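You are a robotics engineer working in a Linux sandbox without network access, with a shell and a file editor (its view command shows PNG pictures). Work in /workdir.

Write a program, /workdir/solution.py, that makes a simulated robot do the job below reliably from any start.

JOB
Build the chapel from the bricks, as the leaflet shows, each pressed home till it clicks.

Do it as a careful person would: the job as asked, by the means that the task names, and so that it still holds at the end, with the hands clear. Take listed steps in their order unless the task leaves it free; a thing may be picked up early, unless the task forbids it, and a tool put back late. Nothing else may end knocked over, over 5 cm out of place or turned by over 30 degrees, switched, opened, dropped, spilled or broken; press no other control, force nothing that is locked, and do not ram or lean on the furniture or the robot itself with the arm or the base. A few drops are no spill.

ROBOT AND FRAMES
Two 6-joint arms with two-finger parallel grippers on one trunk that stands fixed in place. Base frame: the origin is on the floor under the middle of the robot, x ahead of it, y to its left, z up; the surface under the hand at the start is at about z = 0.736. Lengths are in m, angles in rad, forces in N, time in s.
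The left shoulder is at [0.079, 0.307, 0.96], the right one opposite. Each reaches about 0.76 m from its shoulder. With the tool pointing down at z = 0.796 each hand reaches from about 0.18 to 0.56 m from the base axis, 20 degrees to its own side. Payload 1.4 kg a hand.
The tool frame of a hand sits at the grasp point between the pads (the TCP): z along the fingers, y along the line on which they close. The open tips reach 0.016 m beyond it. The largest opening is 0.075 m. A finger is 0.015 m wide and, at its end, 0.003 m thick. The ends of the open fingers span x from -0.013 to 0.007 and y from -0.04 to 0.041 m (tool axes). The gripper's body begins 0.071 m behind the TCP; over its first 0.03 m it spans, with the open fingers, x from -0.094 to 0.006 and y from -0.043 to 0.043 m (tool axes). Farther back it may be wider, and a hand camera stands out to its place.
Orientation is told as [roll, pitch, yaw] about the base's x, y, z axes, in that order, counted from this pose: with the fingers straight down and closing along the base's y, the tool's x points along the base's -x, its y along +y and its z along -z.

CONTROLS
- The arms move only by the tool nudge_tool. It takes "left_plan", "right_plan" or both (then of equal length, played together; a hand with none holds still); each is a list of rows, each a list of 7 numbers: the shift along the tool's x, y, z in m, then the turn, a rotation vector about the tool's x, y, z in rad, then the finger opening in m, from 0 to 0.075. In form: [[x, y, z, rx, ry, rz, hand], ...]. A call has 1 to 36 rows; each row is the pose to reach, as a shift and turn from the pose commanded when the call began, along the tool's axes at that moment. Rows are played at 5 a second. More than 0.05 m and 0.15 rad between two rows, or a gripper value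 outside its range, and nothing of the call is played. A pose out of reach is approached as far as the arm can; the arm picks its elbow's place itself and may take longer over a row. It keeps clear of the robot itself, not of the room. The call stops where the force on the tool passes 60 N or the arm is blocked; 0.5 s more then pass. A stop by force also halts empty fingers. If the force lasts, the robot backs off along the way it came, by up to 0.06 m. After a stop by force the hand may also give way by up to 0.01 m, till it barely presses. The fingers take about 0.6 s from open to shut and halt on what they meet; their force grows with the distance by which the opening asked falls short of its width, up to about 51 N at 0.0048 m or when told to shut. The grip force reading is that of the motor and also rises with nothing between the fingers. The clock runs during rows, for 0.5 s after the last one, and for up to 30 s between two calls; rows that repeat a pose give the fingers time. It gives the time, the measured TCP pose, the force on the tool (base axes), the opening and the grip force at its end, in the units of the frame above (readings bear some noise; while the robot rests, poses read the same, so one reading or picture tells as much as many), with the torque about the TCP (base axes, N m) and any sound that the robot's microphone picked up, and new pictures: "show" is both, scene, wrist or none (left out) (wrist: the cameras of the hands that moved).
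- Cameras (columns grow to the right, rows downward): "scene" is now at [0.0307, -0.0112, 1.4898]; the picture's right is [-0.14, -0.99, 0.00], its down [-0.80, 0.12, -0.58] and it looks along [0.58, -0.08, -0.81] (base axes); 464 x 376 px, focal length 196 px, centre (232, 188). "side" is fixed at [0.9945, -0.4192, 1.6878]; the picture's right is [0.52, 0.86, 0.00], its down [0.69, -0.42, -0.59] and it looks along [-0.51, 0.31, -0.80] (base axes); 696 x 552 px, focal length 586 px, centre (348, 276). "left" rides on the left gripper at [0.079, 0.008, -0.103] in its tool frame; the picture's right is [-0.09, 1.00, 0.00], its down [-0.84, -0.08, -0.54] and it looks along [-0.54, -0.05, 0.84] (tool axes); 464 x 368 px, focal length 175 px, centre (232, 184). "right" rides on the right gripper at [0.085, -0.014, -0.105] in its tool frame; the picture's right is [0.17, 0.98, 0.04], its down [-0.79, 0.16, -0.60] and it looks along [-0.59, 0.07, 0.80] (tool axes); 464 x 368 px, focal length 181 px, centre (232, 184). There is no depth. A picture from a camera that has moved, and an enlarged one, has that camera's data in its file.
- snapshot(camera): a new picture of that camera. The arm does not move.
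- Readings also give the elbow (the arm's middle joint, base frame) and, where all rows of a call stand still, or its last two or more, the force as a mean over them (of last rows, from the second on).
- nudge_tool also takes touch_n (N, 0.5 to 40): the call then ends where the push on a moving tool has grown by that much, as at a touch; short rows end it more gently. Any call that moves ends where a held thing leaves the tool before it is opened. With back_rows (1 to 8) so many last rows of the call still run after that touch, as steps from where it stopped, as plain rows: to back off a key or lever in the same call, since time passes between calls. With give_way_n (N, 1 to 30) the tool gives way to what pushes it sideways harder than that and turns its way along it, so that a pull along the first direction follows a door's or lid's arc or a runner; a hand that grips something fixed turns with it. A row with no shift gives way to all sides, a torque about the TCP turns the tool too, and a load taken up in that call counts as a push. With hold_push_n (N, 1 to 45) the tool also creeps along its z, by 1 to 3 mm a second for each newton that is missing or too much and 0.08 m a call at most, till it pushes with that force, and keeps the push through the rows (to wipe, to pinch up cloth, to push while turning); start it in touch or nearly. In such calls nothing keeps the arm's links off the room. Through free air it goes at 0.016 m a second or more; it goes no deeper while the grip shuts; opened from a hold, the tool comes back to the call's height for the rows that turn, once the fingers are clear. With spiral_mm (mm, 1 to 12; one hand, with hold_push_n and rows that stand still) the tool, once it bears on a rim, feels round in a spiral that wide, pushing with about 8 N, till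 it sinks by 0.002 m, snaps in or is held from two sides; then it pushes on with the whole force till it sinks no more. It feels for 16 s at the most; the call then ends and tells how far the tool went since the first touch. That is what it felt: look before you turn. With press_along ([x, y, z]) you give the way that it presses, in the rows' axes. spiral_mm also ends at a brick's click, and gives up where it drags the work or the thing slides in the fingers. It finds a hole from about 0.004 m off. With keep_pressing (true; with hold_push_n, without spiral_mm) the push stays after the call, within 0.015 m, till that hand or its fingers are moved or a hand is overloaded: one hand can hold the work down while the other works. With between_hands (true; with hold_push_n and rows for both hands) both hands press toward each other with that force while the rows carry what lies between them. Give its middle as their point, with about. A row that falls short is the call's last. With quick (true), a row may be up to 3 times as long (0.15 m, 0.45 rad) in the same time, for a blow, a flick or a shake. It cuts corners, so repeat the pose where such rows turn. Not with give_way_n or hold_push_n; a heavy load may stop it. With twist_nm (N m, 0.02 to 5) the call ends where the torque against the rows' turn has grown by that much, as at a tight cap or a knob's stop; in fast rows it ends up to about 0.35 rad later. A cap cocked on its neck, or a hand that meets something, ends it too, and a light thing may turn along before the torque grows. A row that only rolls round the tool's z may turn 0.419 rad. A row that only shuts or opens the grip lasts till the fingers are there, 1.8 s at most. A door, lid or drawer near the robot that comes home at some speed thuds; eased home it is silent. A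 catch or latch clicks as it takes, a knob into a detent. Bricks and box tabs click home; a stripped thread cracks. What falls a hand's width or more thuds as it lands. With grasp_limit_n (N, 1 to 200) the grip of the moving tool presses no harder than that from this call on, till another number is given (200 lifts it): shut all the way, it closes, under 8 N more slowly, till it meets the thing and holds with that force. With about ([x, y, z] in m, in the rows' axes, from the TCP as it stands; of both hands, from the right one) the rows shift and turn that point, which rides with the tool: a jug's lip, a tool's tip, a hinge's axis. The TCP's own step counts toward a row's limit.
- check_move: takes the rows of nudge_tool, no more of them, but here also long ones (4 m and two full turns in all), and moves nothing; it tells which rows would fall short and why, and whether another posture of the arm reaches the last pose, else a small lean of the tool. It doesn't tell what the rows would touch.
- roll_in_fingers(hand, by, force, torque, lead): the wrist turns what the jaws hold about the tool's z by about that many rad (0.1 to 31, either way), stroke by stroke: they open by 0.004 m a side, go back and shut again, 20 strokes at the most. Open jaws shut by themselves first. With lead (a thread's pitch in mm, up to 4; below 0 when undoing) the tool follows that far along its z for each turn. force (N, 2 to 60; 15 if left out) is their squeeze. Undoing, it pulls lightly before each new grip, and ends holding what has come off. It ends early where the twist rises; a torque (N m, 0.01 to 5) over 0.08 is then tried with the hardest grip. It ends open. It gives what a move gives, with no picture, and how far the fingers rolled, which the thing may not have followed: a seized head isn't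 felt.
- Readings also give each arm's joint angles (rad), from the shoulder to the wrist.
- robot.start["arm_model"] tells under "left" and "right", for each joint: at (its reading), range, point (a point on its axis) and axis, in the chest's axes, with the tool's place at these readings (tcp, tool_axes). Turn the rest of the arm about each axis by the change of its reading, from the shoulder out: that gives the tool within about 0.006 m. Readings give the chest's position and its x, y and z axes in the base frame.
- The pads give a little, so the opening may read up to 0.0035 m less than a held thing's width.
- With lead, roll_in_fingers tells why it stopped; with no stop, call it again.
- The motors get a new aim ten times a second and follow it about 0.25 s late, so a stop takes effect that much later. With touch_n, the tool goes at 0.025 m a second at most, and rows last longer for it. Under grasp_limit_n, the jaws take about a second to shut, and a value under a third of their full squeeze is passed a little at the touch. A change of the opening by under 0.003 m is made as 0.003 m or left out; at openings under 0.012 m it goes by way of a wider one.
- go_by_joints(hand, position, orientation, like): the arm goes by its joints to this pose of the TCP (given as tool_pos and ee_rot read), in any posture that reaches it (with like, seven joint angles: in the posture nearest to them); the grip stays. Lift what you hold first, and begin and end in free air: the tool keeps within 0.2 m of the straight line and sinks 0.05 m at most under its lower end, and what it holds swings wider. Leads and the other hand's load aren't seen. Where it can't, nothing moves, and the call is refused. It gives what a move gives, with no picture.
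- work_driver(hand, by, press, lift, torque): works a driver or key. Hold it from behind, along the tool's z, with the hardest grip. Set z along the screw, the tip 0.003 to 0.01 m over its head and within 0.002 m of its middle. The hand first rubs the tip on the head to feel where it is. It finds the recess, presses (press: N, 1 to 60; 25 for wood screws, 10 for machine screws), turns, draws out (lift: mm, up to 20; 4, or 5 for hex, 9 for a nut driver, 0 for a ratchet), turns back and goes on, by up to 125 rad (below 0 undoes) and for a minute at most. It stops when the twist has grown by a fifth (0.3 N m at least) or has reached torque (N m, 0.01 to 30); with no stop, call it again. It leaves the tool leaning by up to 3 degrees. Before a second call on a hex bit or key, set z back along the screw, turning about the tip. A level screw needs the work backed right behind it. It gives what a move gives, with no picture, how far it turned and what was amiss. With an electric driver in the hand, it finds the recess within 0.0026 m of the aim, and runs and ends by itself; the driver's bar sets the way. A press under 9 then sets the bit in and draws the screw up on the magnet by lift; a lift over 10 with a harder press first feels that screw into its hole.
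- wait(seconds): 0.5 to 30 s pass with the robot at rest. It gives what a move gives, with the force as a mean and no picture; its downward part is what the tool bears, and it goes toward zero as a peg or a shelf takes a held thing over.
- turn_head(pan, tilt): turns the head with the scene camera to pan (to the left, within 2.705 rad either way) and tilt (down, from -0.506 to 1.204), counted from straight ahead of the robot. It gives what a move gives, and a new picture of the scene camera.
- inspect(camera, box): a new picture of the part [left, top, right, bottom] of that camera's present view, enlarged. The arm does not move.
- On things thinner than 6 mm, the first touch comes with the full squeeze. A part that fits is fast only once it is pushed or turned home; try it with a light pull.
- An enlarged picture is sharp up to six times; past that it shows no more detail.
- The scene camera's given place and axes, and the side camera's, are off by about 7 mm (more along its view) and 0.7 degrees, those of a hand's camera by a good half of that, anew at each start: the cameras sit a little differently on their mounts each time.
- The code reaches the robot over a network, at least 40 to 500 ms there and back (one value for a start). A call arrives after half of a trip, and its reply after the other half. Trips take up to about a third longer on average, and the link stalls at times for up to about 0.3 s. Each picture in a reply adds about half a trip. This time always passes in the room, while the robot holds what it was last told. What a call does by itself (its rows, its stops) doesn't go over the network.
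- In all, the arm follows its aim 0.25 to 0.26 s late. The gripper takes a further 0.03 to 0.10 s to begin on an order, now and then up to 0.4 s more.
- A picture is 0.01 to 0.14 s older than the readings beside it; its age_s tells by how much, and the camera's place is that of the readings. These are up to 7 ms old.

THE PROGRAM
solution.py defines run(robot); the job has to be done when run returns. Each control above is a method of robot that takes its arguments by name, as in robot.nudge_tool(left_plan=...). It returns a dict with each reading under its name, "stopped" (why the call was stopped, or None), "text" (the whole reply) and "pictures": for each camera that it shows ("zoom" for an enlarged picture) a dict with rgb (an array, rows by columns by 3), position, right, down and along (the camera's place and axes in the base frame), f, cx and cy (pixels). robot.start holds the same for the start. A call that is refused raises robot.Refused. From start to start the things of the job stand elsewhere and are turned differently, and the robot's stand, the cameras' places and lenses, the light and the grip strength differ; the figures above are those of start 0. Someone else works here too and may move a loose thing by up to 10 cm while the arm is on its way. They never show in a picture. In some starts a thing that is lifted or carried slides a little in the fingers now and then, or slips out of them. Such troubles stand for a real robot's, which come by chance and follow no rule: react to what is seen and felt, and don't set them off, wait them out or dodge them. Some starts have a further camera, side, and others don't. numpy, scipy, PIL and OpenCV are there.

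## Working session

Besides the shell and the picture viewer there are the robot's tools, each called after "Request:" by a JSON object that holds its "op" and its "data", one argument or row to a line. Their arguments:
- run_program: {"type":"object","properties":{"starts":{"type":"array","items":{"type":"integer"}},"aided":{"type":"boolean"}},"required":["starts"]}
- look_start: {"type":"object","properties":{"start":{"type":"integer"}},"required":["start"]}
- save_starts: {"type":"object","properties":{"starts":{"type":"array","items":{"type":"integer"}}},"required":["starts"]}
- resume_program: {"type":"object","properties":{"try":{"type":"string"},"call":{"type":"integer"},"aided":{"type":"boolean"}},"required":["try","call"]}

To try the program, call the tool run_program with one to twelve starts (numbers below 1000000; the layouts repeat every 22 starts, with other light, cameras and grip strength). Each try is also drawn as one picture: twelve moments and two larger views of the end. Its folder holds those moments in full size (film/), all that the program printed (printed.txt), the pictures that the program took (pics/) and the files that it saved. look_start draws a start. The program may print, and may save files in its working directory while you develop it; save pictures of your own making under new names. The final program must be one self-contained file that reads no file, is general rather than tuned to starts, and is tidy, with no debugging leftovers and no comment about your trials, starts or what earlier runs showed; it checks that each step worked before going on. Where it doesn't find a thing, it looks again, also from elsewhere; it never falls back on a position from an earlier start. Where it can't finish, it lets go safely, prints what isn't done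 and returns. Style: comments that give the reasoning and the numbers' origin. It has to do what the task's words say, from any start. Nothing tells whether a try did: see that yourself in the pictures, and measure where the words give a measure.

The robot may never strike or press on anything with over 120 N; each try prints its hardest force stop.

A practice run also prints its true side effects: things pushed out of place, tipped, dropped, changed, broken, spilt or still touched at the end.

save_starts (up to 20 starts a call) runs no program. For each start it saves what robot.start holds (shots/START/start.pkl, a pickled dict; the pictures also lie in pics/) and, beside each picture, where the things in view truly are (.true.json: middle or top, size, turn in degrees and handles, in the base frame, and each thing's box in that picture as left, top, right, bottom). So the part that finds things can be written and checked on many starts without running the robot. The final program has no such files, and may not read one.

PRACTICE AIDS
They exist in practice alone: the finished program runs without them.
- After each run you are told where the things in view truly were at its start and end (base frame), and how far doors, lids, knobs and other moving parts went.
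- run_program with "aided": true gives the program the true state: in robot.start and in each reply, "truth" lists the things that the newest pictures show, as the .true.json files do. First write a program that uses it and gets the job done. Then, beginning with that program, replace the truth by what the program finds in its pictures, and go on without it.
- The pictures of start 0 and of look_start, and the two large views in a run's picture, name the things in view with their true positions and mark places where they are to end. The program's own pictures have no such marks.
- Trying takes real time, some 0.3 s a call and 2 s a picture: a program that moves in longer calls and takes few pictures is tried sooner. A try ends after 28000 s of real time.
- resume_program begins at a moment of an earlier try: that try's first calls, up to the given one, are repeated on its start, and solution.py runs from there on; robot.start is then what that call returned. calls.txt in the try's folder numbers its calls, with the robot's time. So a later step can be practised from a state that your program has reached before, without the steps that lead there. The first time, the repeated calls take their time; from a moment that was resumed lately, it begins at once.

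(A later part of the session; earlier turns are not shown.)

View /workdir/tmp/last_074.png

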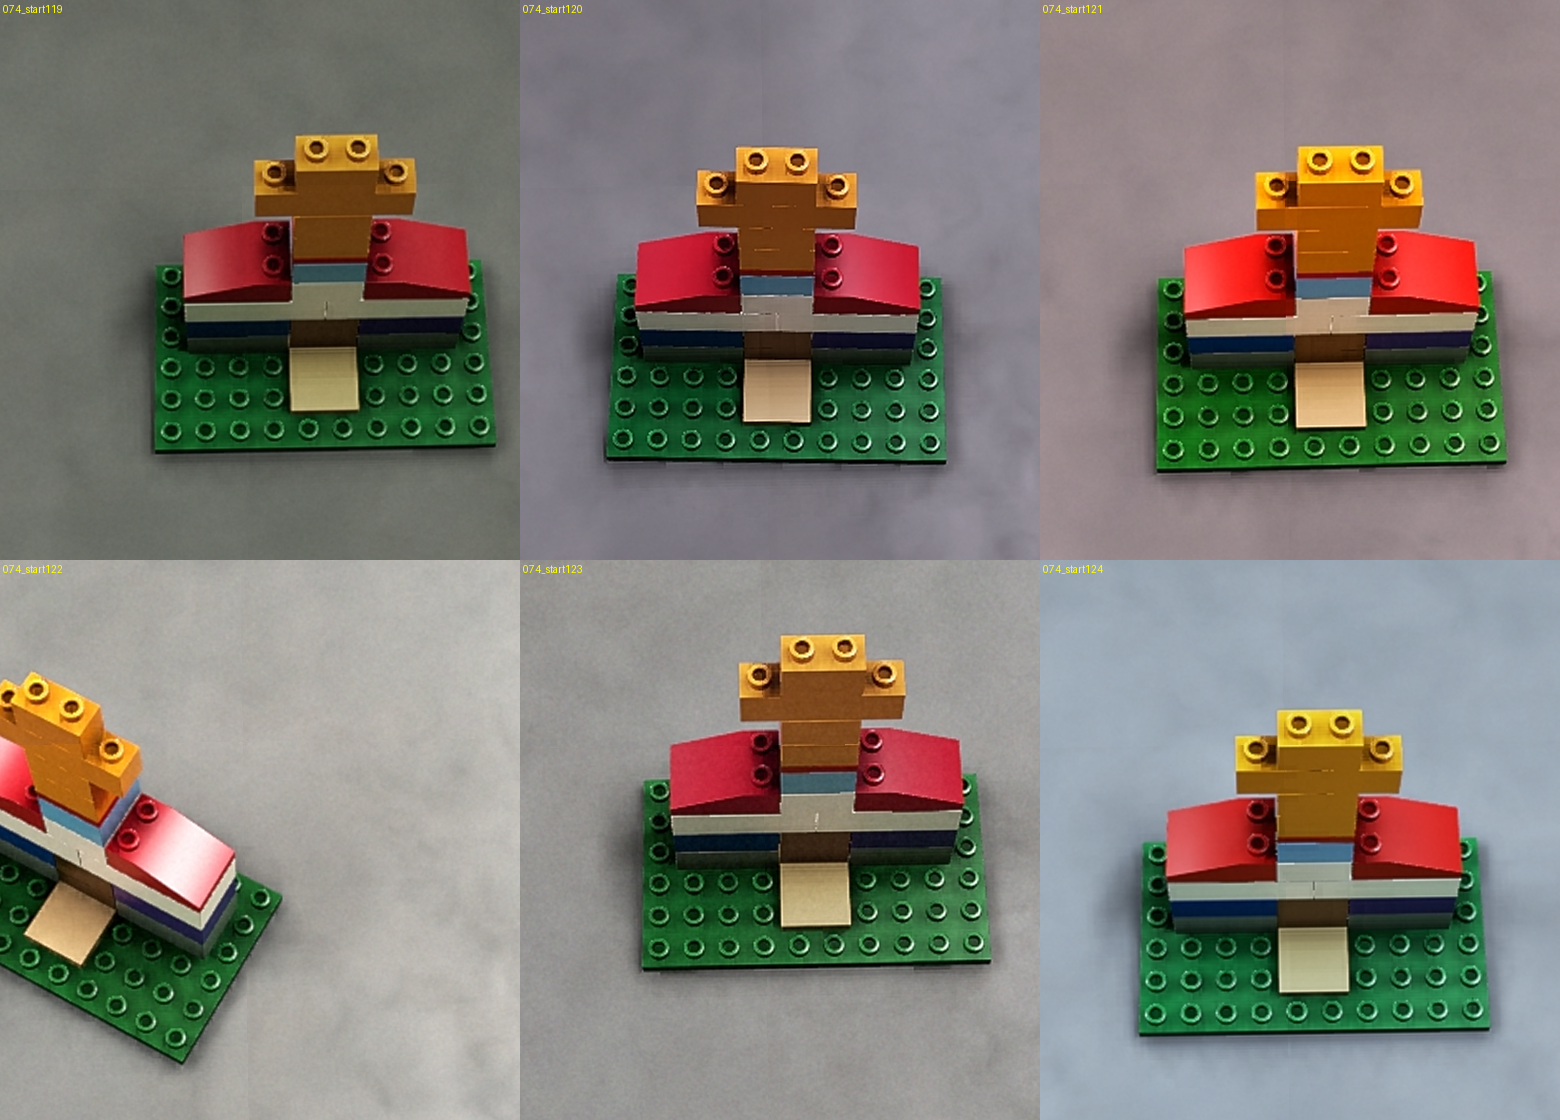

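Request:
{"op": "run_program", "data": {
  "starts": [125,126,127,128,129,130]
}}

```text
start 125: the program ran to its end; ended at 1738 s after 1020 calls; force stops 0; side effects: none; picture: runs/075_start125/film.png
truly, at the start (base frame, m): green base plate middle [0.464, -0.041, 0.737], turned 66.0 degrees; beige two-by-two building tile middle [0.555, -0.111, 0.735], turned -108.0 degrees; brown two-by-two brick middle [0.595, 0.039, 0.743], turned 71.0 degrees; grey two-by-three brick middle [0.313, -0.415, 0.743], turned 46.0 degrees; grey two-by-three brick middle [0.367, -0.256, 0.743], turned -26.0 degrees; blue two-by-three brick middle [0.522, -0.329, 0.743], turned 64.0 degrees; brown two-by-two brick middle [0.305, -0.042, 0.743], turned 112.0 degrees; purple two-by-three brick middle [0.488, -0.184, 0.743], turned -170.0 degrees; white two-by-four brick middle [0.303, 0.308, 0.743], turned -41.0 degrees; white two-by-four brick middle [0.628, -0.025, 0.743], turned -173.0 degrees; red two-by-three sloped brick middle [0.364, -0.341, 0.743], turned 76.0 degrees; white two-by-two brick middle [0.609, 0.217, 0.743], turned -113.0 degrees; red two-by-three sloped brick middle [0.618, -0.219, 0.743], turned -63.0 degrees; light blue two-by-two brick middle [0.467, 0.121, 0.743], turned 77.0 degrees; red two-by-two building plate middle [0.624, -0.139, 0.737], turned -168.0 degrees; yellow one-by-two brick middle [0.543, -0.051, 0.743], turned -116.0 degrees
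truly, at the end (base frame, m): green base plate middle [0.347, -0.041, 0.737], turned 90.0 degrees; beige two-by-two building tile middle [0.331, -0.041, 0.741], turned 0.0 degrees; brown two-by-two brick middle [0.363, -0.041, 0.75], turned 0.0 degrees; grey two-by-three brick middle [0.363, -0.081, 0.75], turned 90.0 degrees; grey two-by-three brick middle [0.363, -0.001, 0.75], turned 90.0 degrees; blue two-by-three brick middle [0.363, -0.001, 0.769], turned 90.0 degrees; brown two-by-two brick middle [0.363, -0.041, 0.769], turned -180.0 degrees; purple two-by-three brick middle [0.363, -0.081, 0.769], turned -90.0 degrees; white two-by-four brick middle [0.363, -0.073, 0.788], turned -90.0 degrees; white two-by-four brick middle [0.363, -0.009, 0.788], turned 90.0 degrees; red two-by-three sloped brick middle [0.363, -0.001, 0.807], turned 90.0 degrees; white two-by-two brick middle [0.363, -0.041, 0.807], turned -180.0 degrees; red two-by-three sloped brick middle [0.363, -0.081, 0.807], turned -90.0 degrees; light blue two-by-two brick middle [0.363, -0.041, 0.827], turned 0.0 degrees; red two-by-two building plate middle [0.363, -0.041, 0.839], turned -180.0 degrees; yellow one-by-two brick middle [0.355, -0.042, 0.871], turned -90.0 degrees
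Looking again: the white 2x2 brick is not where it was seen
The chapel is built.

start 126: the program ran to its end; ended at 1760 s after 933 calls; force stops 1, the hardest at 60 N; side effects: none; picture: runs/075_start126/film.png
truly, at the start (base frame, m): green base plate middle [0.344, -0.069, 0.75], turned -118.0 degrees; beige two-by-two building tile middle [0.411, -0.429, 0.748], turned 11.0 degrees; brown two-by-two brick middle [0.343, -0.379, 0.756], turned -3.0 degrees; grey two-by-three brick middle [0.522, -0.183, 0.756], turned -160.0 degrees; grey two-by-three brick middle [0.447, 0.12, 0.756], turned -123.0 degrees; blue two-by-three brick middle [0.476, 0.006, 0.756], turned -95.0 degrees; brown two-by-two brick middle [0.792, 0.353, 0.756], turned -149.0 degrees; purple two-by-three brick middle [0.548, -0.095, 0.756], turned -122.0 degrees; white two-by-four brick middle [0.335, 0.089, 0.756], turned -108.0 degrees; white two-by-four brick middle [0.661, 0.046, 0.756], turned -76.0 degrees; red two-by-three sloped brick middle [0.552, 0.088, 0.756], turned 83.0 degrees; white two-by-two brick middle [0.506, -0.283, 0.756], turned -140.0 degrees; red two-by-three sloped brick middle [0.564, 0.01, 0.756], turned 86.0 degrees; light blue two-by-two brick middle [0.476, -0.13, 0.756], turned 152.0 degrees; red two-by-two building plate middle [0.438, -0.183, 0.75], turned 68.0 degrees; yellow one-by-two brick middle [0.603, -0.045, 0.756], turned 126.0 degrees
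truly, at the end (base frame, m): green base plate middle [0.341, -0.047, 0.75], turned -75.0 degrees; beige two-by-two building tile middle [0.325, -0.051, 0.754], turned 105.0 degrees; brown two-by-two brick middle [0.356, -0.043, 0.763], turned 105.0 degrees; grey two-by-three brick middle [0.367, -0.082, 0.763], turned -75.0 degrees; grey two-by-three brick middle [0.346, -0.005, 0.763], turned 105.0 degrees; blue two-by-three brick middle [0.346, -0.005, 0.782], turned -75.0 degrees; brown two-by-two brick middle [0.356, -0.043, 0.782], turned 105.0 degrees; purple two-by-three brick middle [0.367, -0.082, 0.782], turned -75.0 degrees; white two-by-four brick middle [0.348, -0.012, 0.801], turned -75.0 degrees; white two-by-four brick middle [0.365, -0.074, 0.801], turned 105.0 degrees; red two-by-three sloped brick middle [0.367, -0.082, 0.82], turned -75.0 degrees; white two-by-two brick middle [0.356, -0.043, 0.82], turned -165.0 degrees; red two-by-three sloped brick middle [0.346, -0.005, 0.821], turned 105.0 degrees; light blue two-by-two brick middle [0.356, -0.043, 0.84], turned 105.0 degrees; red two-by-two building plate middle [0.356, -0.043, 0.852], turned 104.0 degrees; yellow one-by-two brick middle [0.349, -0.045, 0.884], turned 104.0 degrees
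Looking again: the red 2x3 sloped brick is not where it was seen
Looking again: the yellow 1x2 brick slipped out of the right hand
The chapel is built.

start 127: the program ran to its end; ended at 1716 s after 983 calls; force stops 0; side effects: none; picture: runs/075_start127/film.png
truly, at the start (base frame, m): green base plate middle [0.442, -0.087, 0.746], turned -100.0 degrees; beige two-by-two building tile middle [0.605, -0.353, 0.744], turned 68.0 degrees; brown two-by-two brick middle [0.619, -0.525, 0.752], turned 11.0 degrees; grey two-by-three brick middle [0.534, -0.259, 0.752], turned -66.0 degrees; grey two-by-three brick middle [0.602, -0.019, 0.752], turned -51.0 degrees; blue two-by-three brick middle [0.297, -0.467, 0.752], turned 175.0 degrees; brown two-by-two brick middle [0.42, 0.192, 0.752], turned 4.0 degrees; purple two-by-three brick middle [0.668, 0.222, 0.752], turned 75.0 degrees; white two-by-four brick middle [0.523, 0.034, 0.752], turned -157.0 degrees; white two-by-four brick middle [0.394, 0.314, 0.752], turned -149.0 degrees; red two-by-three sloped brick middle [0.423, -0.221, 0.752], turned -89.0 degrees; white two-by-two brick middle [0.64, -0.152, 0.752], turned 1.0 degrees; red two-by-three sloped brick middle [0.364, -0.223, 0.752], turned -84.0 degrees; light blue two-by-two brick middle [0.691, 0.016, 0.752], turned -108.0 degrees; red two-by-two building plate middle [0.421, -0.413, 0.746], turned -132.0 degrees; yellow one-by-two brick middle [0.44, 0.13, 0.752], turned 171.0 degrees
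truly, at the end (base frame, m): green base plate middle [0.345, 0.0, 0.746], turned -91.0 degrees; beige two-by-two building tile middle [0.329, 0.001, 0.75], turned 179.0 degrees; brown two-by-two brick middle [0.361, 0.0, 0.778], turned 89.0 degrees; grey two-by-three brick middle [0.36, -0.04, 0.759], turned 89.0 degrees; grey two-by-three brick middle [0.362, 0.04, 0.759], turned 89.0 degrees; blue two-by-three brick middle [0.362, 0.04, 0.778], turned 89.0 degrees; brown two-by-two brick middle [0.361, 0.0, 0.759], turned -91.0 degrees; purple two-by-three brick middle [0.36, -0.04, 0.778], turned 89.0 degrees; white two-by-four brick middle [0.361, 0.032, 0.797], turned -91.0 degrees; white two-by-four brick middle [0.36, -0.032, 0.797], turned 89.0 degrees; red two-by-three sloped brick middle [0.36, -0.04, 0.816], turned -91.0 degrees; white two-by-two brick middle [0.361, 0.0, 0.816], turned 89.0 degrees; red two-by-three sloped brick middle [0.362, 0.04, 0.816], turned 89.0 degrees; light blue two-by-two brick middle [0.361, 0.0, 0.835], turned -91.0 degrees; red two-by-two building plate middle [0.361, 0.0, 0.848], turned -1.0 degrees; yellow one-by-two brick middle [0.353, 0.0, 0.861], turned 88.0 degrees
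Looking again: the green base plate slipped out of the right hand
Looking again: the beige 2x2 tile slipped out of the right hand
The chapel is built.

start 128: the program ran to its end; ended at 1834 s after 913 calls; force stops 0; side effects: none; picture: runs/075_start128/film.png
truly, at the start (base frame, m): green base plate middle [0.593, -0.12, 0.742], turned 163.0 degrees; beige two-by-two building tile middle [0.347, -0.297, 0.74], turned 174.0 degrees; brown two-by-two brick middle [0.48, -0.251, 0.748], turned 119.0 degrees; grey two-by-three brick middle [0.577, -0.25, 0.748], turned -105.0 degrees; grey two-by-three brick middle [0.658, 0.057, 0.748], turned -45.0 degrees; blue two-by-three brick middle [0.396, -0.64, 0.748], turned 168.0 degrees; brown two-by-two brick middle [0.479, -0.024, 0.748], turned 140.0 degrees; purple two-by-three brick middle [0.555, -0.388, 0.748], turned 28.0 degrees; white two-by-four brick middle [0.297, -0.407, 0.748], turned -6.0 degrees; white two-by-four brick middle [0.461, -0.329, 0.748], turned 46.0 degrees; red two-by-three sloped brick middle [0.285, -0.29, 0.748], turned 37.0 degrees; white two-by-two brick middle [0.416, -0.116, 0.748], turned -77.0 degrees; red two-by-three sloped brick middle [0.304, -0.556, 0.748], turned 90.0 degrees; light blue two-by-two brick middle [0.427, 0.132, 0.748], turned -23.0 degrees; red two-by-two building plate middle [0.403, -0.202, 0.742], turned 70.0 degrees; yellow one-by-two brick middle [0.371, 0.158, 0.748], turned -48.0 degrees
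truly, at the end (base frame, m): green base plate middle [0.347, 0.0, 0.742], turned 90.0 degrees; beige two-by-two building tile middle [0.331, 0.0, 0.746], turned -90.0 degrees; brown two-by-two brick middle [0.363, 0.0, 0.774], turned -180.0 degrees; grey two-by-three brick middle [0.364, -0.04, 0.755], turned -90.0 degrees; grey two-by-three brick middle [0.363, 0.04, 0.755], turned -90.0 degrees; blue two-by-three brick middle [0.363, 0.04, 0.774], turned -90.0 degrees; brown two-by-two brick middle [0.363, 0.0, 0.755], turned 90.0 degrees; purple two-by-three brick middle [0.364, -0.04, 0.774], turned 90.0 degrees; white two-by-four brick middle [0.364, -0.032, 0.793], turned -90.0 degrees; white two-by-four brick middle [0.363, 0.032, 0.793], turned 90.0 degrees; red two-by-three sloped brick middle [0.363, 0.04, 0.812], turned 90.0 degrees; white two-by-two brick middle [0.364, 0.0, 0.812], turned 0.0 degrees; red two-by-three sloped brick middle [0.364, -0.04, 0.812], turned -90.0 degrees; light blue two-by-two brick middle [0.364, 0.0, 0.831], turned -90.0 degrees; red two-by-two building plate middle [0.364, 0.0, 0.844], turned 90.0 degrees; yellow one-by-two brick middle [0.356, 0.0, 0.857], turned -90.0 degrees
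The chapel is built.

start 129: the program ran to its end; ended at 1706 s after 939 calls; force stops 0; side effects: none; picture: runs/075_start129/film.png
truly, at the start (base frame, m): green base plate middle [0.523, -0.159, 0.742], turned -28.0 degrees; beige two-by-two building tile middle [0.649, -0.295, 0.74], turned 169.0 degrees; brown two-by-two brick middle [0.526, -0.454, 0.748], turned -39.0 degrees; grey two-by-three brick middle [0.378, -0.571, 0.748], turned -78.0 degrees; grey two-by-three brick middle [0.596, 0.018, 0.748], turned 148.0 degrees; blue two-by-three brick middle [0.463, 0.336, 0.748], turned 70.0 degrees; brown two-by-two brick middle [0.37, -0.343, 0.748], turned -65.0 degrees; purple two-by-three brick middle [0.254, -0.261, 0.748], turned 114.0 degrees; white two-by-four brick middle [0.379, 0.184, 0.748], turned 21.0 degrees; white two-by-four brick middle [0.257, -0.423, 0.748], turned -87.0 degrees; red two-by-three sloped brick middle [0.258, 0.114, 0.748], turned 79.0 degrees; white two-by-two brick middle [0.717, 0.261, 0.748], turned 75.0 degrees; red two-by-three sloped brick middle [0.474, 0.035, 0.748], turned 123.0 degrees; light blue two-by-two brick middle [0.614, -0.373, 0.748], turned 11.0 degrees; red two-by-two building plate middle [0.398, -0.258, 0.742], turned -114.0 degrees; yellow one-by-two brick middle [0.482, -0.037, 0.748], turned 88.0 degrees
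truly, at the end (base frame, m): green base plate middle [0.322, 0.007, 0.742], turned 59.0 degrees; beige two-by-two building tile middle [0.308, 0.015, 0.746], turned -121.0 degrees; brown two-by-two brick middle [0.336, -0.002, 0.774], turned 59.0 degrees; grey two-by-three brick middle [0.315, -0.036, 0.755], turned 59.0 degrees; grey two-by-three brick middle [0.356, 0.033, 0.755], turned -121.0 degrees; blue two-by-three brick middle [0.356, 0.033, 0.774], turned -121.0 degrees; brown two-by-two brick middle [0.336, -0.002, 0.755], turned -31.0 degrees; purple two-by-three brick middle [0.315, -0.036, 0.774], turned 59.0 degrees; white two-by-four brick middle [0.352, 0.026, 0.793], turned -121.0 degrees; white two-by-four brick middle [0.319, -0.029, 0.793], turned 59.0 degrees; red two-by-three sloped brick middle [0.356, 0.033, 0.812], turned 59.0 degrees; white two-by-two brick middle [0.336, -0.002, 0.812], turned -31.0 degrees; red two-by-three sloped brick middle [0.315, -0.036, 0.812], turned -121.0 degrees; light blue two-by-two brick middle [0.336, -0.002, 0.832], turned 59.0 degrees; red two-by-two building plate middle [0.336, -0.002, 0.844], turned -31.0 degrees; yellow one-by-two brick middle [0.329, 0.002, 0.876], turned 59.0 degrees
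Looking again: the yellow 1x2 brick slipped out of the right hand
The chapel is built.

start 130: the program ran to its end; ended at 227 s after 248 calls; force stops 0; side effects: chapel is still touched; picture: runs/075_start130/film.png
truly, at the start (base frame, m): green base plate middle [0.453, -0.031, 0.749], turned 74.0 degrees; beige two-by-two building tile middle [0.234, -0.022, 0.747], turned 145.0 degrees; brown two-by-two brick middle [0.559, 0.144, 0.755], turned 20.0 degrees; grey two-by-three brick middle [0.282, -0.219, 0.755], turned 78.0 degrees; grey two-by-three brick middle [0.584, -0.179, 0.755], turned -24.0 degrees; blue two-by-three brick middle [0.732, 0.321, 0.755], turned 98.0 degrees; brown two-by-two brick middle [0.627, 0.189, 0.755], turned -36.0 degrees; purple two-by-three brick middle [0.571, -0.109, 0.755], turned -12.0 degrees; white two-by-four brick middle [0.439, 0.163, 0.755], turned -23.0 degrees; white two-by-four brick middle [0.497, -0.206, 0.755], turned 149.0 degrees; red two-by-three sloped brick middle [0.446, -0.415, 0.755], turned 15.0 degrees; white two-by-two brick middle [0.512, -0.343, 0.755], turned -132.0 degrees; red two-by-three sloped brick middle [0.522, -0.458, 0.755], turned 7.0 degrees; light blue two-by-two brick middle [0.613, 0.067, 0.755], turned -75.0 degrees; red two-by-two building plate middle [0.614, -0.32, 0.749], turned 15.0 degrees; yellow one-by-two brick middle [0.385, -0.243, 0.755], turned -67.0 degrees
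truly, at the end (base frame, m): green base plate middle [0.108, -0.613, 0.986], turned 57.0 degrees; beige two-by-two building tile middle [0.234, -0.022, 0.747], turned 145.0 degrees; brown two-by-two brick middle [0.559, 0.144, 0.755], turned 20.0 degrees; grey two-by-three brick middle [0.282, -0.219, 0.755], turned 78.0 degrees; grey two-by-three brick middle [0.584, -0.179, 0.755], turned -24.0 degrees; blue two-by-three brick middle [0.732, 0.321, 0.755], turned 98.0 degrees; brown two-by-two brick middle [0.627, 0.189, 0.755], turned -36.0 degrees; purple two-by-three brick middle [0.571, -0.109, 0.755], turned -12.0 degrees; white two-by-four brick middle [0.439, 0.163, 0.755], turned -23.0 degrees; white two-by-four brick middle [0.497, -0.206, 0.755], turned 149.0 degrees; red two-by-three sloped brick middle [0.446, -0.415, 0.755], turned 15.0 degrees; white two-by-two brick middle [0.512, -0.343, 0.755], turned -132.0 degrees; red two-by-three sloped brick middle [0.522, -0.458, 0.755], turned 7.0 degrees; light blue two-by-two brick middle [0.613, 0.067, 0.755], turned -75.0 degrees; red two-by-two building plate middle [0.614, -0.32, 0.749], turned 15.0 degrees; yellow one-by-two brick middle [0.385, -0.243, 0.755], turned -67.0 degrees
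Looking again: the green base plate slipped out of the right hand
Looking again: the base plate is not in sight
Looking again: the base plate is not in sight
Looking again: the base plate is not in sight
Looking again: the base plate is not in sight
Looking again: the base plate is not in sight
Looking again: the base plate is not in sight
Looking again: the base plate is not in sight
Looking again: the base plate is not in sight
Looking again: the base plate is not in sight
Looking again: the base plate is not in sight
Looking again: the base plate is not in sight
Looking again: the base plate is not in sight
Looking again: the base plate is not in sight
Looking again: the base plate is not in sight
Looking again: the base plate is not in sight
Looking again: the base plate is not in sight
Looking again: the base plate is not in sight
Looking again: the base plate is not in sight
Looking again: the base plate is not in sight
Not done: beige 2x2 tile, brown 2x2 brick, grey 2x3 brick, grey 2x3 brick, brown 2x2 brick, blue 2x3 brick, purple 2x3 brick, white 2x4 brick, white 2x4 brick, white 2x2 brick, red 2x3 sloped brick, red 2x3 sloped brick, light blue 2x2 brick, red 2x2 plate, yellow 1x2 brick, yellow 1x2 brick, yellow 1x4 brick, yellow 1x2 brick
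```

```bash
cd /workdir && md5sum solution.py tmp/solution_final_v5.py && wc -l src/*.py && ls -d runs/075* 2>/dev/null || ls -d */075* | head
```

```text
b7dd1acd9e21dfc587a5d52234e133d9  solution.py
b7dd1acd9e21dfc587a5d52234e133d9  tmp/solution_final_v5.py
   273 src/a_geom.py
   192 src/b_view.py
   484 src/c_survey.py
   331 src/d_arm.py
   487 src/e_room.py
   325 src/f_hand.py
   284 src/g_fit.py
   317 src/h_build.py
  2693 total
runs/075_start125
runs/075_start126
runs/075_start127
runs/075_start128
runs/075_start129
runs/075_start130
```

```bash
cd /workdir && cat src/h_build.py
```

```text
# ---------------------------------------------------------------- the job

PATIENCE = 100   # how many moves may go by without a new piece on the chapel; a setback counts as several
CLEAR_FIND = 0.83   # a wrong pose of a brick can match nearly this share of its edges


class Builder:
    def __init__(self, robot):
        self.robot, self.room = robot, Room()
        self.hands = self.room.arms = [Hand(robot, name, self.room) for name in SIDES]
        # A picture that shows nothing of what was expected can also leave a fit without any data.
        self.setbacks = Mishap, robot.Refused, ValueError, IndexError, cv2.error
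        self.head_error = None   # how far the head camera's picture of the room has to be raised
        self.oriented = False    # whether both arms have been fitted to that picture
        self.site = None         # where the chapel is to be built
        self.settled = False     # whether the base plate has got there
        self.firm = 0            # how many of the built pieces need no more pressing
        self.misread = []        # places where a hand did not find what the head had seen
        self.searches = 0        # how often the hands have looked for pieces that the head misses
        self.searched = False    # whether they have done so in vain since the head's last look
        self.unseen = len(CHAPEL)   # the fewest pieces that have ever been missing

    def only(self, hand):
        """The hand, with the other one out of its way."""
        for other in self.hands:
            if other is not hand:
                other.park()
        return hand

    def overview(self):
        """Eight enlarged pictures from the head, joined into one with a focal length of 1000 pixels."""
        whole = self.robot.turn_head(pan=0, tilt=0.95)['pictures']['scene']
        middle, scale = np.array([whole['cx'], whole['cy']] * 2), whole['f'] / 1000
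        boxes = [middle + scale * np.array([u - 232, v - 188, u + 232, v + 188])
                 for v in (-55, 313) for u in (-684, -228, 228, 684)]
        return mosaic([self.robot.inspect(camera='scene', box=box.tolist())['pictures']['zoom'] for box in boxes])

    def find_chapel(self, picture):
        """Finds the base plate, and checks that the last few pieces are still on it."""
        room, view = self.room, View(picture)
        camera = shifted(view.frame, UP * (self.head_error or 0))
        frame = Overview(picture, camera, TABLE).base_plate(chapel_parts(room.built))
        if frame is None:
            raise Mishap('the base plate is not in sight')
        if self.head_error is None:
            self.head_error = TABLE - frame[2, 3]
        counts = range(max(room.built - 4, 0), room.built + 1)
        log('audit', room.built, [round(chapel_support(view, inverse(camera) @ frame, count)) for count in counts])  #D
        room.built = max(counts, key=lambda count: chapel_support(view, inverse(camera) @ frame, count))
        self.firm = min(self.firm, room.built)
        # Till the first piece is on it, either long side may be the front; it is to face the robot.
        half_turn = np.pi * (room.built == 0 and frame[1, 0] > 0)
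        room.plate.frame, room.plate.surveyed = flat(*frame[:2, 3], TABLE, yaw_of(frame) + half_turn), True

    def missing(self):
        """The sorts of the pieces that ought to lie on the table but are not known to."""
        room = self.room
        sorts = [step[:2] for step in CHAPEL[room.built:]] + list(SPARES)
        for piece in set(room.loose + [hand.piece for hand in self.hands]) - {None, room.plate}:
            sorts.remove(piece.sort)
        return sorts

    def survey(self):
        room, held, known = self.room, [hand.piece for hand in self.hands], []
        self.only(None)
        picture = self.overview()
        keep(dict(picture, head_error=self.head_error, built=room.built), 'survey')  #D
        if room.plate not in held:
            self.find_chapel(picture)
            known = [(shape, room.plate.frame @ slot) for shape, slot in chapel_parts(room.built)]
        overview = Overview(picture, shifted(View(picture).frame, UP * self.head_error), TABLE)
        room.outline, room.leaflet = overview.outline, overview.leaflet(known)
        former, room.loose = [piece for piece in room.loose if piece not in held], []
        self.misread += [piece.frame[:2, 3] for piece in former if piece.lost and piece.surveyed]
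        room.loose = named([seen for seen in overview.loose_pieces(known)
                            if all(norm(seen.frame[:2, 3] - place) > 0.006 for place in self.misread)], self.missing())
        # A piece that is hidden, or hard to make out from here, is taken to lie where it lay.
        for piece in former:
            alone = all(norm((piece.frame - other.frame)[:3, 3]) > 0.015 for other in room.loose)
            if alone and not piece.lost and piece.sort in self.missing() and not overview.is_bare(piece.shape, piece.frame):
                room.loose.append(piece)
        room.loose.sort(key=lambda piece: norm((piece.frame - room.plate.frame)[:3, 3]))
        room.unknown = overview.leftovers(known + [(piece.shape, piece.frame) for piece in room.loose])
        self.searched = False
        log('survey', len(room.loose), 'missing', [(c, k.name) for k, c in self.missing()], 'fallen', [p.shape.name for p in room.loose if p.shape not in RESTS], 'plate', six(room.plate.frame), 'leftovers', np.round(room.unknown, 2).tolist())  #D

    def search(self, sorts):
        """Looks with the hands' cameras, from all round, wherever a piece that the head misses may be. None if in vain."""
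        room, finds = self.room, []
        self.searches += 1
        top = max(slot[2, 3] + shape.top for shape, slot in chapel_parts(room.built))
        chapel = room.plate.frame[:3, 3] + UP * top / 2
        places = sorted([chapel] + room.unknown[:3], key=lambda point: norm(point - chapel) < 0.2)
        for point in places:
            for swing, hand in product(np.add((0, 1.3, -0.8), 0.4 * np.sin(self.searches - 1)), self.hands):
                for quality, piece in self.only(hand).search(point, -swing * hand.side, sorts):
                    if quality > CLEAR_FIND:
                        return piece
                    finds.append((quality, piece))
                    # A doubtful find at the picture's edge gets a look of its own.
                    if len(places) < 6 and norm(np.subtract(places, piece.frame[:3, 3])[:, :2]).min() > 0.06:
                        places.append(piece.frame[:3, 3])
        return max(finds, key=lambda find: find[0])[1] if finds else None

    def recover(self, sorts):
        room, piece = self.room, self.search(sorts)
        self.searched = piece is None
        if piece and off_plate(room.plate.frame, piece.frame[None, :3, 3]) < 0.03:
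            for hand in self.hands:   # the same camera has to tell where both are
                if not hand.is_parked():
                    with suppress(Mishap):
                        hand.sight(room.plate, 0.01)
        if piece and room.is_in_place(piece):   # it has dropped onto its own studs, and only needs pressing
            room.built, room.clicks_due = room.built + 1, 1
        elif piece:
            room.loose.insert(0, piece)

    def get_bearings(self):
        """Fits both arms to the head's picture of the table. That counts only if the base plate lay still meanwhile."""
        before = self.room.plate.frame
        for hand in self.hands:
            hand.forget()
            self.only(hand).get_bearings()
        self.survey()
        self.oriented = norm(before[:2, 3] - self.room.plate.frame[:2, 3]) < 0.005

    def carry(self, piece, hand, grasp, frame):
        if self.only(hand).take(piece, grasp):
            hand.set_down(frame)
            return True
        return False

    def move_plate(self):
        room, plan = self.room, self.room.plate_carry(self.site)
        if plan is None:
            raise Impasse('the base plate cannot be taken')
        if self.carry(room.plate, *plan):
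            self.survey()
            self.settled = room.suits(room.plate.frame)

    def fetch(self, pieces, site, clearing=True):
        """One move that makes any of these pieces handier, if need be by clearing away another; False if there is none."""
        room = self.room
        for piece in pieces:
            plan = room.detour(piece, site)
            if plan:
                self.carry(piece, *plan)
                return True
        for piece in pieces:
            plan = None if any(room.holds(piece, piece.frame, room.boxes([piece]))) else room.rake(piece)
            if plan:
                self.only(plan[0]).rake(piece, *plan[1:])
                return True
        return clearing and any(self.fetch(room.crowding(piece), site, False) for piece in pieces)

    def add_piece(self, piece):
        room = self.room
        ways = room.direct(piece.frame, CHAPEL[room.built], room.plate.frame, room.boxes([piece]))
        _, hand, grasp, slot = min(ways, key=lambda way: way[0])
        if self.only(hand).take(piece, grasp):
            self.fit(hand, piece, slot)

    def fit(self, hand, piece, slot):
        room, fitting = self.room, Fitting(hand, slot)
        room.clicks_due += 1
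        try:
            fitting.seat()
            if not room.clicks_due and not piece.shape.narrow:
                fitting.slide_back(self.site)
        except Mishap:
            log('  trouble', __import__('sys').exc_info()[1])  #D
            # A piece that the studs have taken must not be carried off: the chapel would come along.
            taken = False
            with suppress(Mishap):
                taken = hand.piece and fitting.offset is not None and fitting.offset[2, 3] < 0.02 and fitting.comes_along()
            if not taken:
                room.clicks_due = max(room.clicks_due - 1, 0)
                raise
        room.loose.remove(piece)
        room.built += 1
        fitting.let_go()

    def make_firm(self):
        """Presses on the newest piece once more if no later one will, and on all in reach while a click is due.

        A piece that has popped loose looks no different, and need not be the one that was being pressed.
        A click that still does not come may have sounded while a picture was taken, when nothing is heard.
        """
        room = self.room
        for age, (shape, colour, slot) in enumerate(reversed(CHAPEL[:room.built])):
            topmost = age == 0 and (room.built == len(CHAPEL) or shape in (TILE, SLOPE))
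            for turn, (point, forces) in enumerate(presses_on(shape)[:1 if age else None]):
                if not (room.clicks_due or topmost and turn == 0):
                    break
                piece = Piece(shape, colour, room.plate.frame @ slot, slot)
                for hand, grasp in room.ways_to_press(piece, point, newest=age == 0)[:1]:
                    log('firm', age, piece.name, hand.name, np.array(point) * 1000)  #D
                    self.only(hand).press_on_top(piece, grasp, forces)
        shape, colour, _ = CHAPEL[room.built - 1]  #D
        log('BUILT', room.built, colour, shape.name, 't', max(hand.reply['t'] for hand in self.hands), 'due', room.clicks_due)  #D
        if room.clicks_due:
            print(f'Not confirmed: a click is still missing after piece {room.built} of {len(CHAPEL)}.')
        self.firm, room.clicks_due = room.built, 0

    def next_move(self):
        room = self.room
        missing = [sort for sort in self.missing() if sort not in SPARES]
        if missing and not self.searched:
            return self.recover(list(dict.fromkeys(missing)))
        if len(missing) > self.unseen:   # it may lie just where the next piece is to go
            raise Impasse('a piece has gone missing')
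        self.unseen = len(missing)
        if self.site is None:
            self.site = room.choose_site()
            if self.site is None:
                raise Impasse('there is no room to build within reach')
            self.settled = self.site is room.plate.frame
            log('site', six(self.site), self.settled)  #D
        site, queue = room.plate.frame if self.settled else self.site, room.queue()
        blocking = [piece for piece in queue
                    if piece and (piece.perched or not self.settled and piece in room.in_the_way(site))]
        if self.fetch(blocking, site):
            return None
        if not self.settled:
            if room.in_the_way(site, 0.004):
                raise Impasse('there is no room for the base plate')
            return self.move_plate()
        if self.firm < room.built:
            return self.make_firm()
        # Pieces that lie awkwardly are fetched first, while the chapel is still low and no obstacle.
        awkward = [piece for piece in queue if piece and not room.is_handy(piece, site)]
        if self.fetch(awkward, site):
            return None
        if queue[0] is None:
            raise Impasse(f'no {CHAPEL[room.built].colour} {CHAPEL[room.built].shape.name} is in sight')
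        if queue[0] in awkward:
            self.settled = False
            raise Impasse(f'the {queue[0].name} is out of reach')
        return self.add_piece(queue[0])

    def lift_hands(self):
        for hand in self.hands:
            if not hand.is_parked():
                hand.rise()

    def look_again(self):
        """Lifts the hands clear, surveys the table and puts down what they hold."""
        self.lift_hands()
        self.survey()
        self.settled = self.settled and self.room.suits(self.room.plate.frame)
        if not self.settled:
            self.site = None
        elif norm(self.site[:3, 3] - self.room.plate.frame[:3, 3]) > 0.03:
            self.site = self.room.plate.frame
        for hand in self.hands:
            if hand.piece:
                frame = self.room.spot_for(hand)
                if frame is None:
                    raise Impasse(f'there is no room to set down the {hand.piece.name}')
                self.only(hand).set_down(frame, just_surveyed=True)
                self.survey()

    def forgive(self):
        self.misread = []
        for hand in self.hands:
            hand.failed = []

    def build(self):
        """Works till the head sees the whole chapel, or till it has long got no further."""
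        for hand in self.hands:
            with suppress(self.robot.Refused):   # the survey then parks it by rows
                hand.jump(hand.joints_for(hand.home))
        record, patience, unsure = 0, PATIENCE, True
        while patience > 0:
            try:
                if unsure or self.firm == len(CHAPEL):
                    self.look_again()
                    unsure = False
                if self.firm == len(CHAPEL):
                    return True
                if self.oriented:
                    self.next_move()
                else:
                    self.get_bearings()
                patience -= 1
            except self.setbacks as trouble:
                print(f'Looking again: {trouble}')
                log('MISHAP', trouble); dump(self)  #D
                patience, unsure = patience - 5, True
                if isinstance(trouble, Impasse):
                    patience -= 10
                    self.forgive()
            if self.room.built > record:
                record, patience = self.room.built, PATIENCE
                self.forgive()
        return False

    def give_up(self):
        """Sets down what the hands hold and takes them away."""
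        for hand in self.hands:
            with suppress(*self.setbacks):
                if hand.piece:
                    hand.let_down()
            with suppress(*self.setbacks):
                hand.park()
        print('Not done:', ', '.join(f'{colour} {shape.name}' for shape, colour, _ in CHAPEL[self.room.built:])
              or 'the last look at the chapel')


def run(robot):
    builder = Builder(robot)
    if builder.build():
        print('The chapel is built.')
    else:
        builder.give_up()
```

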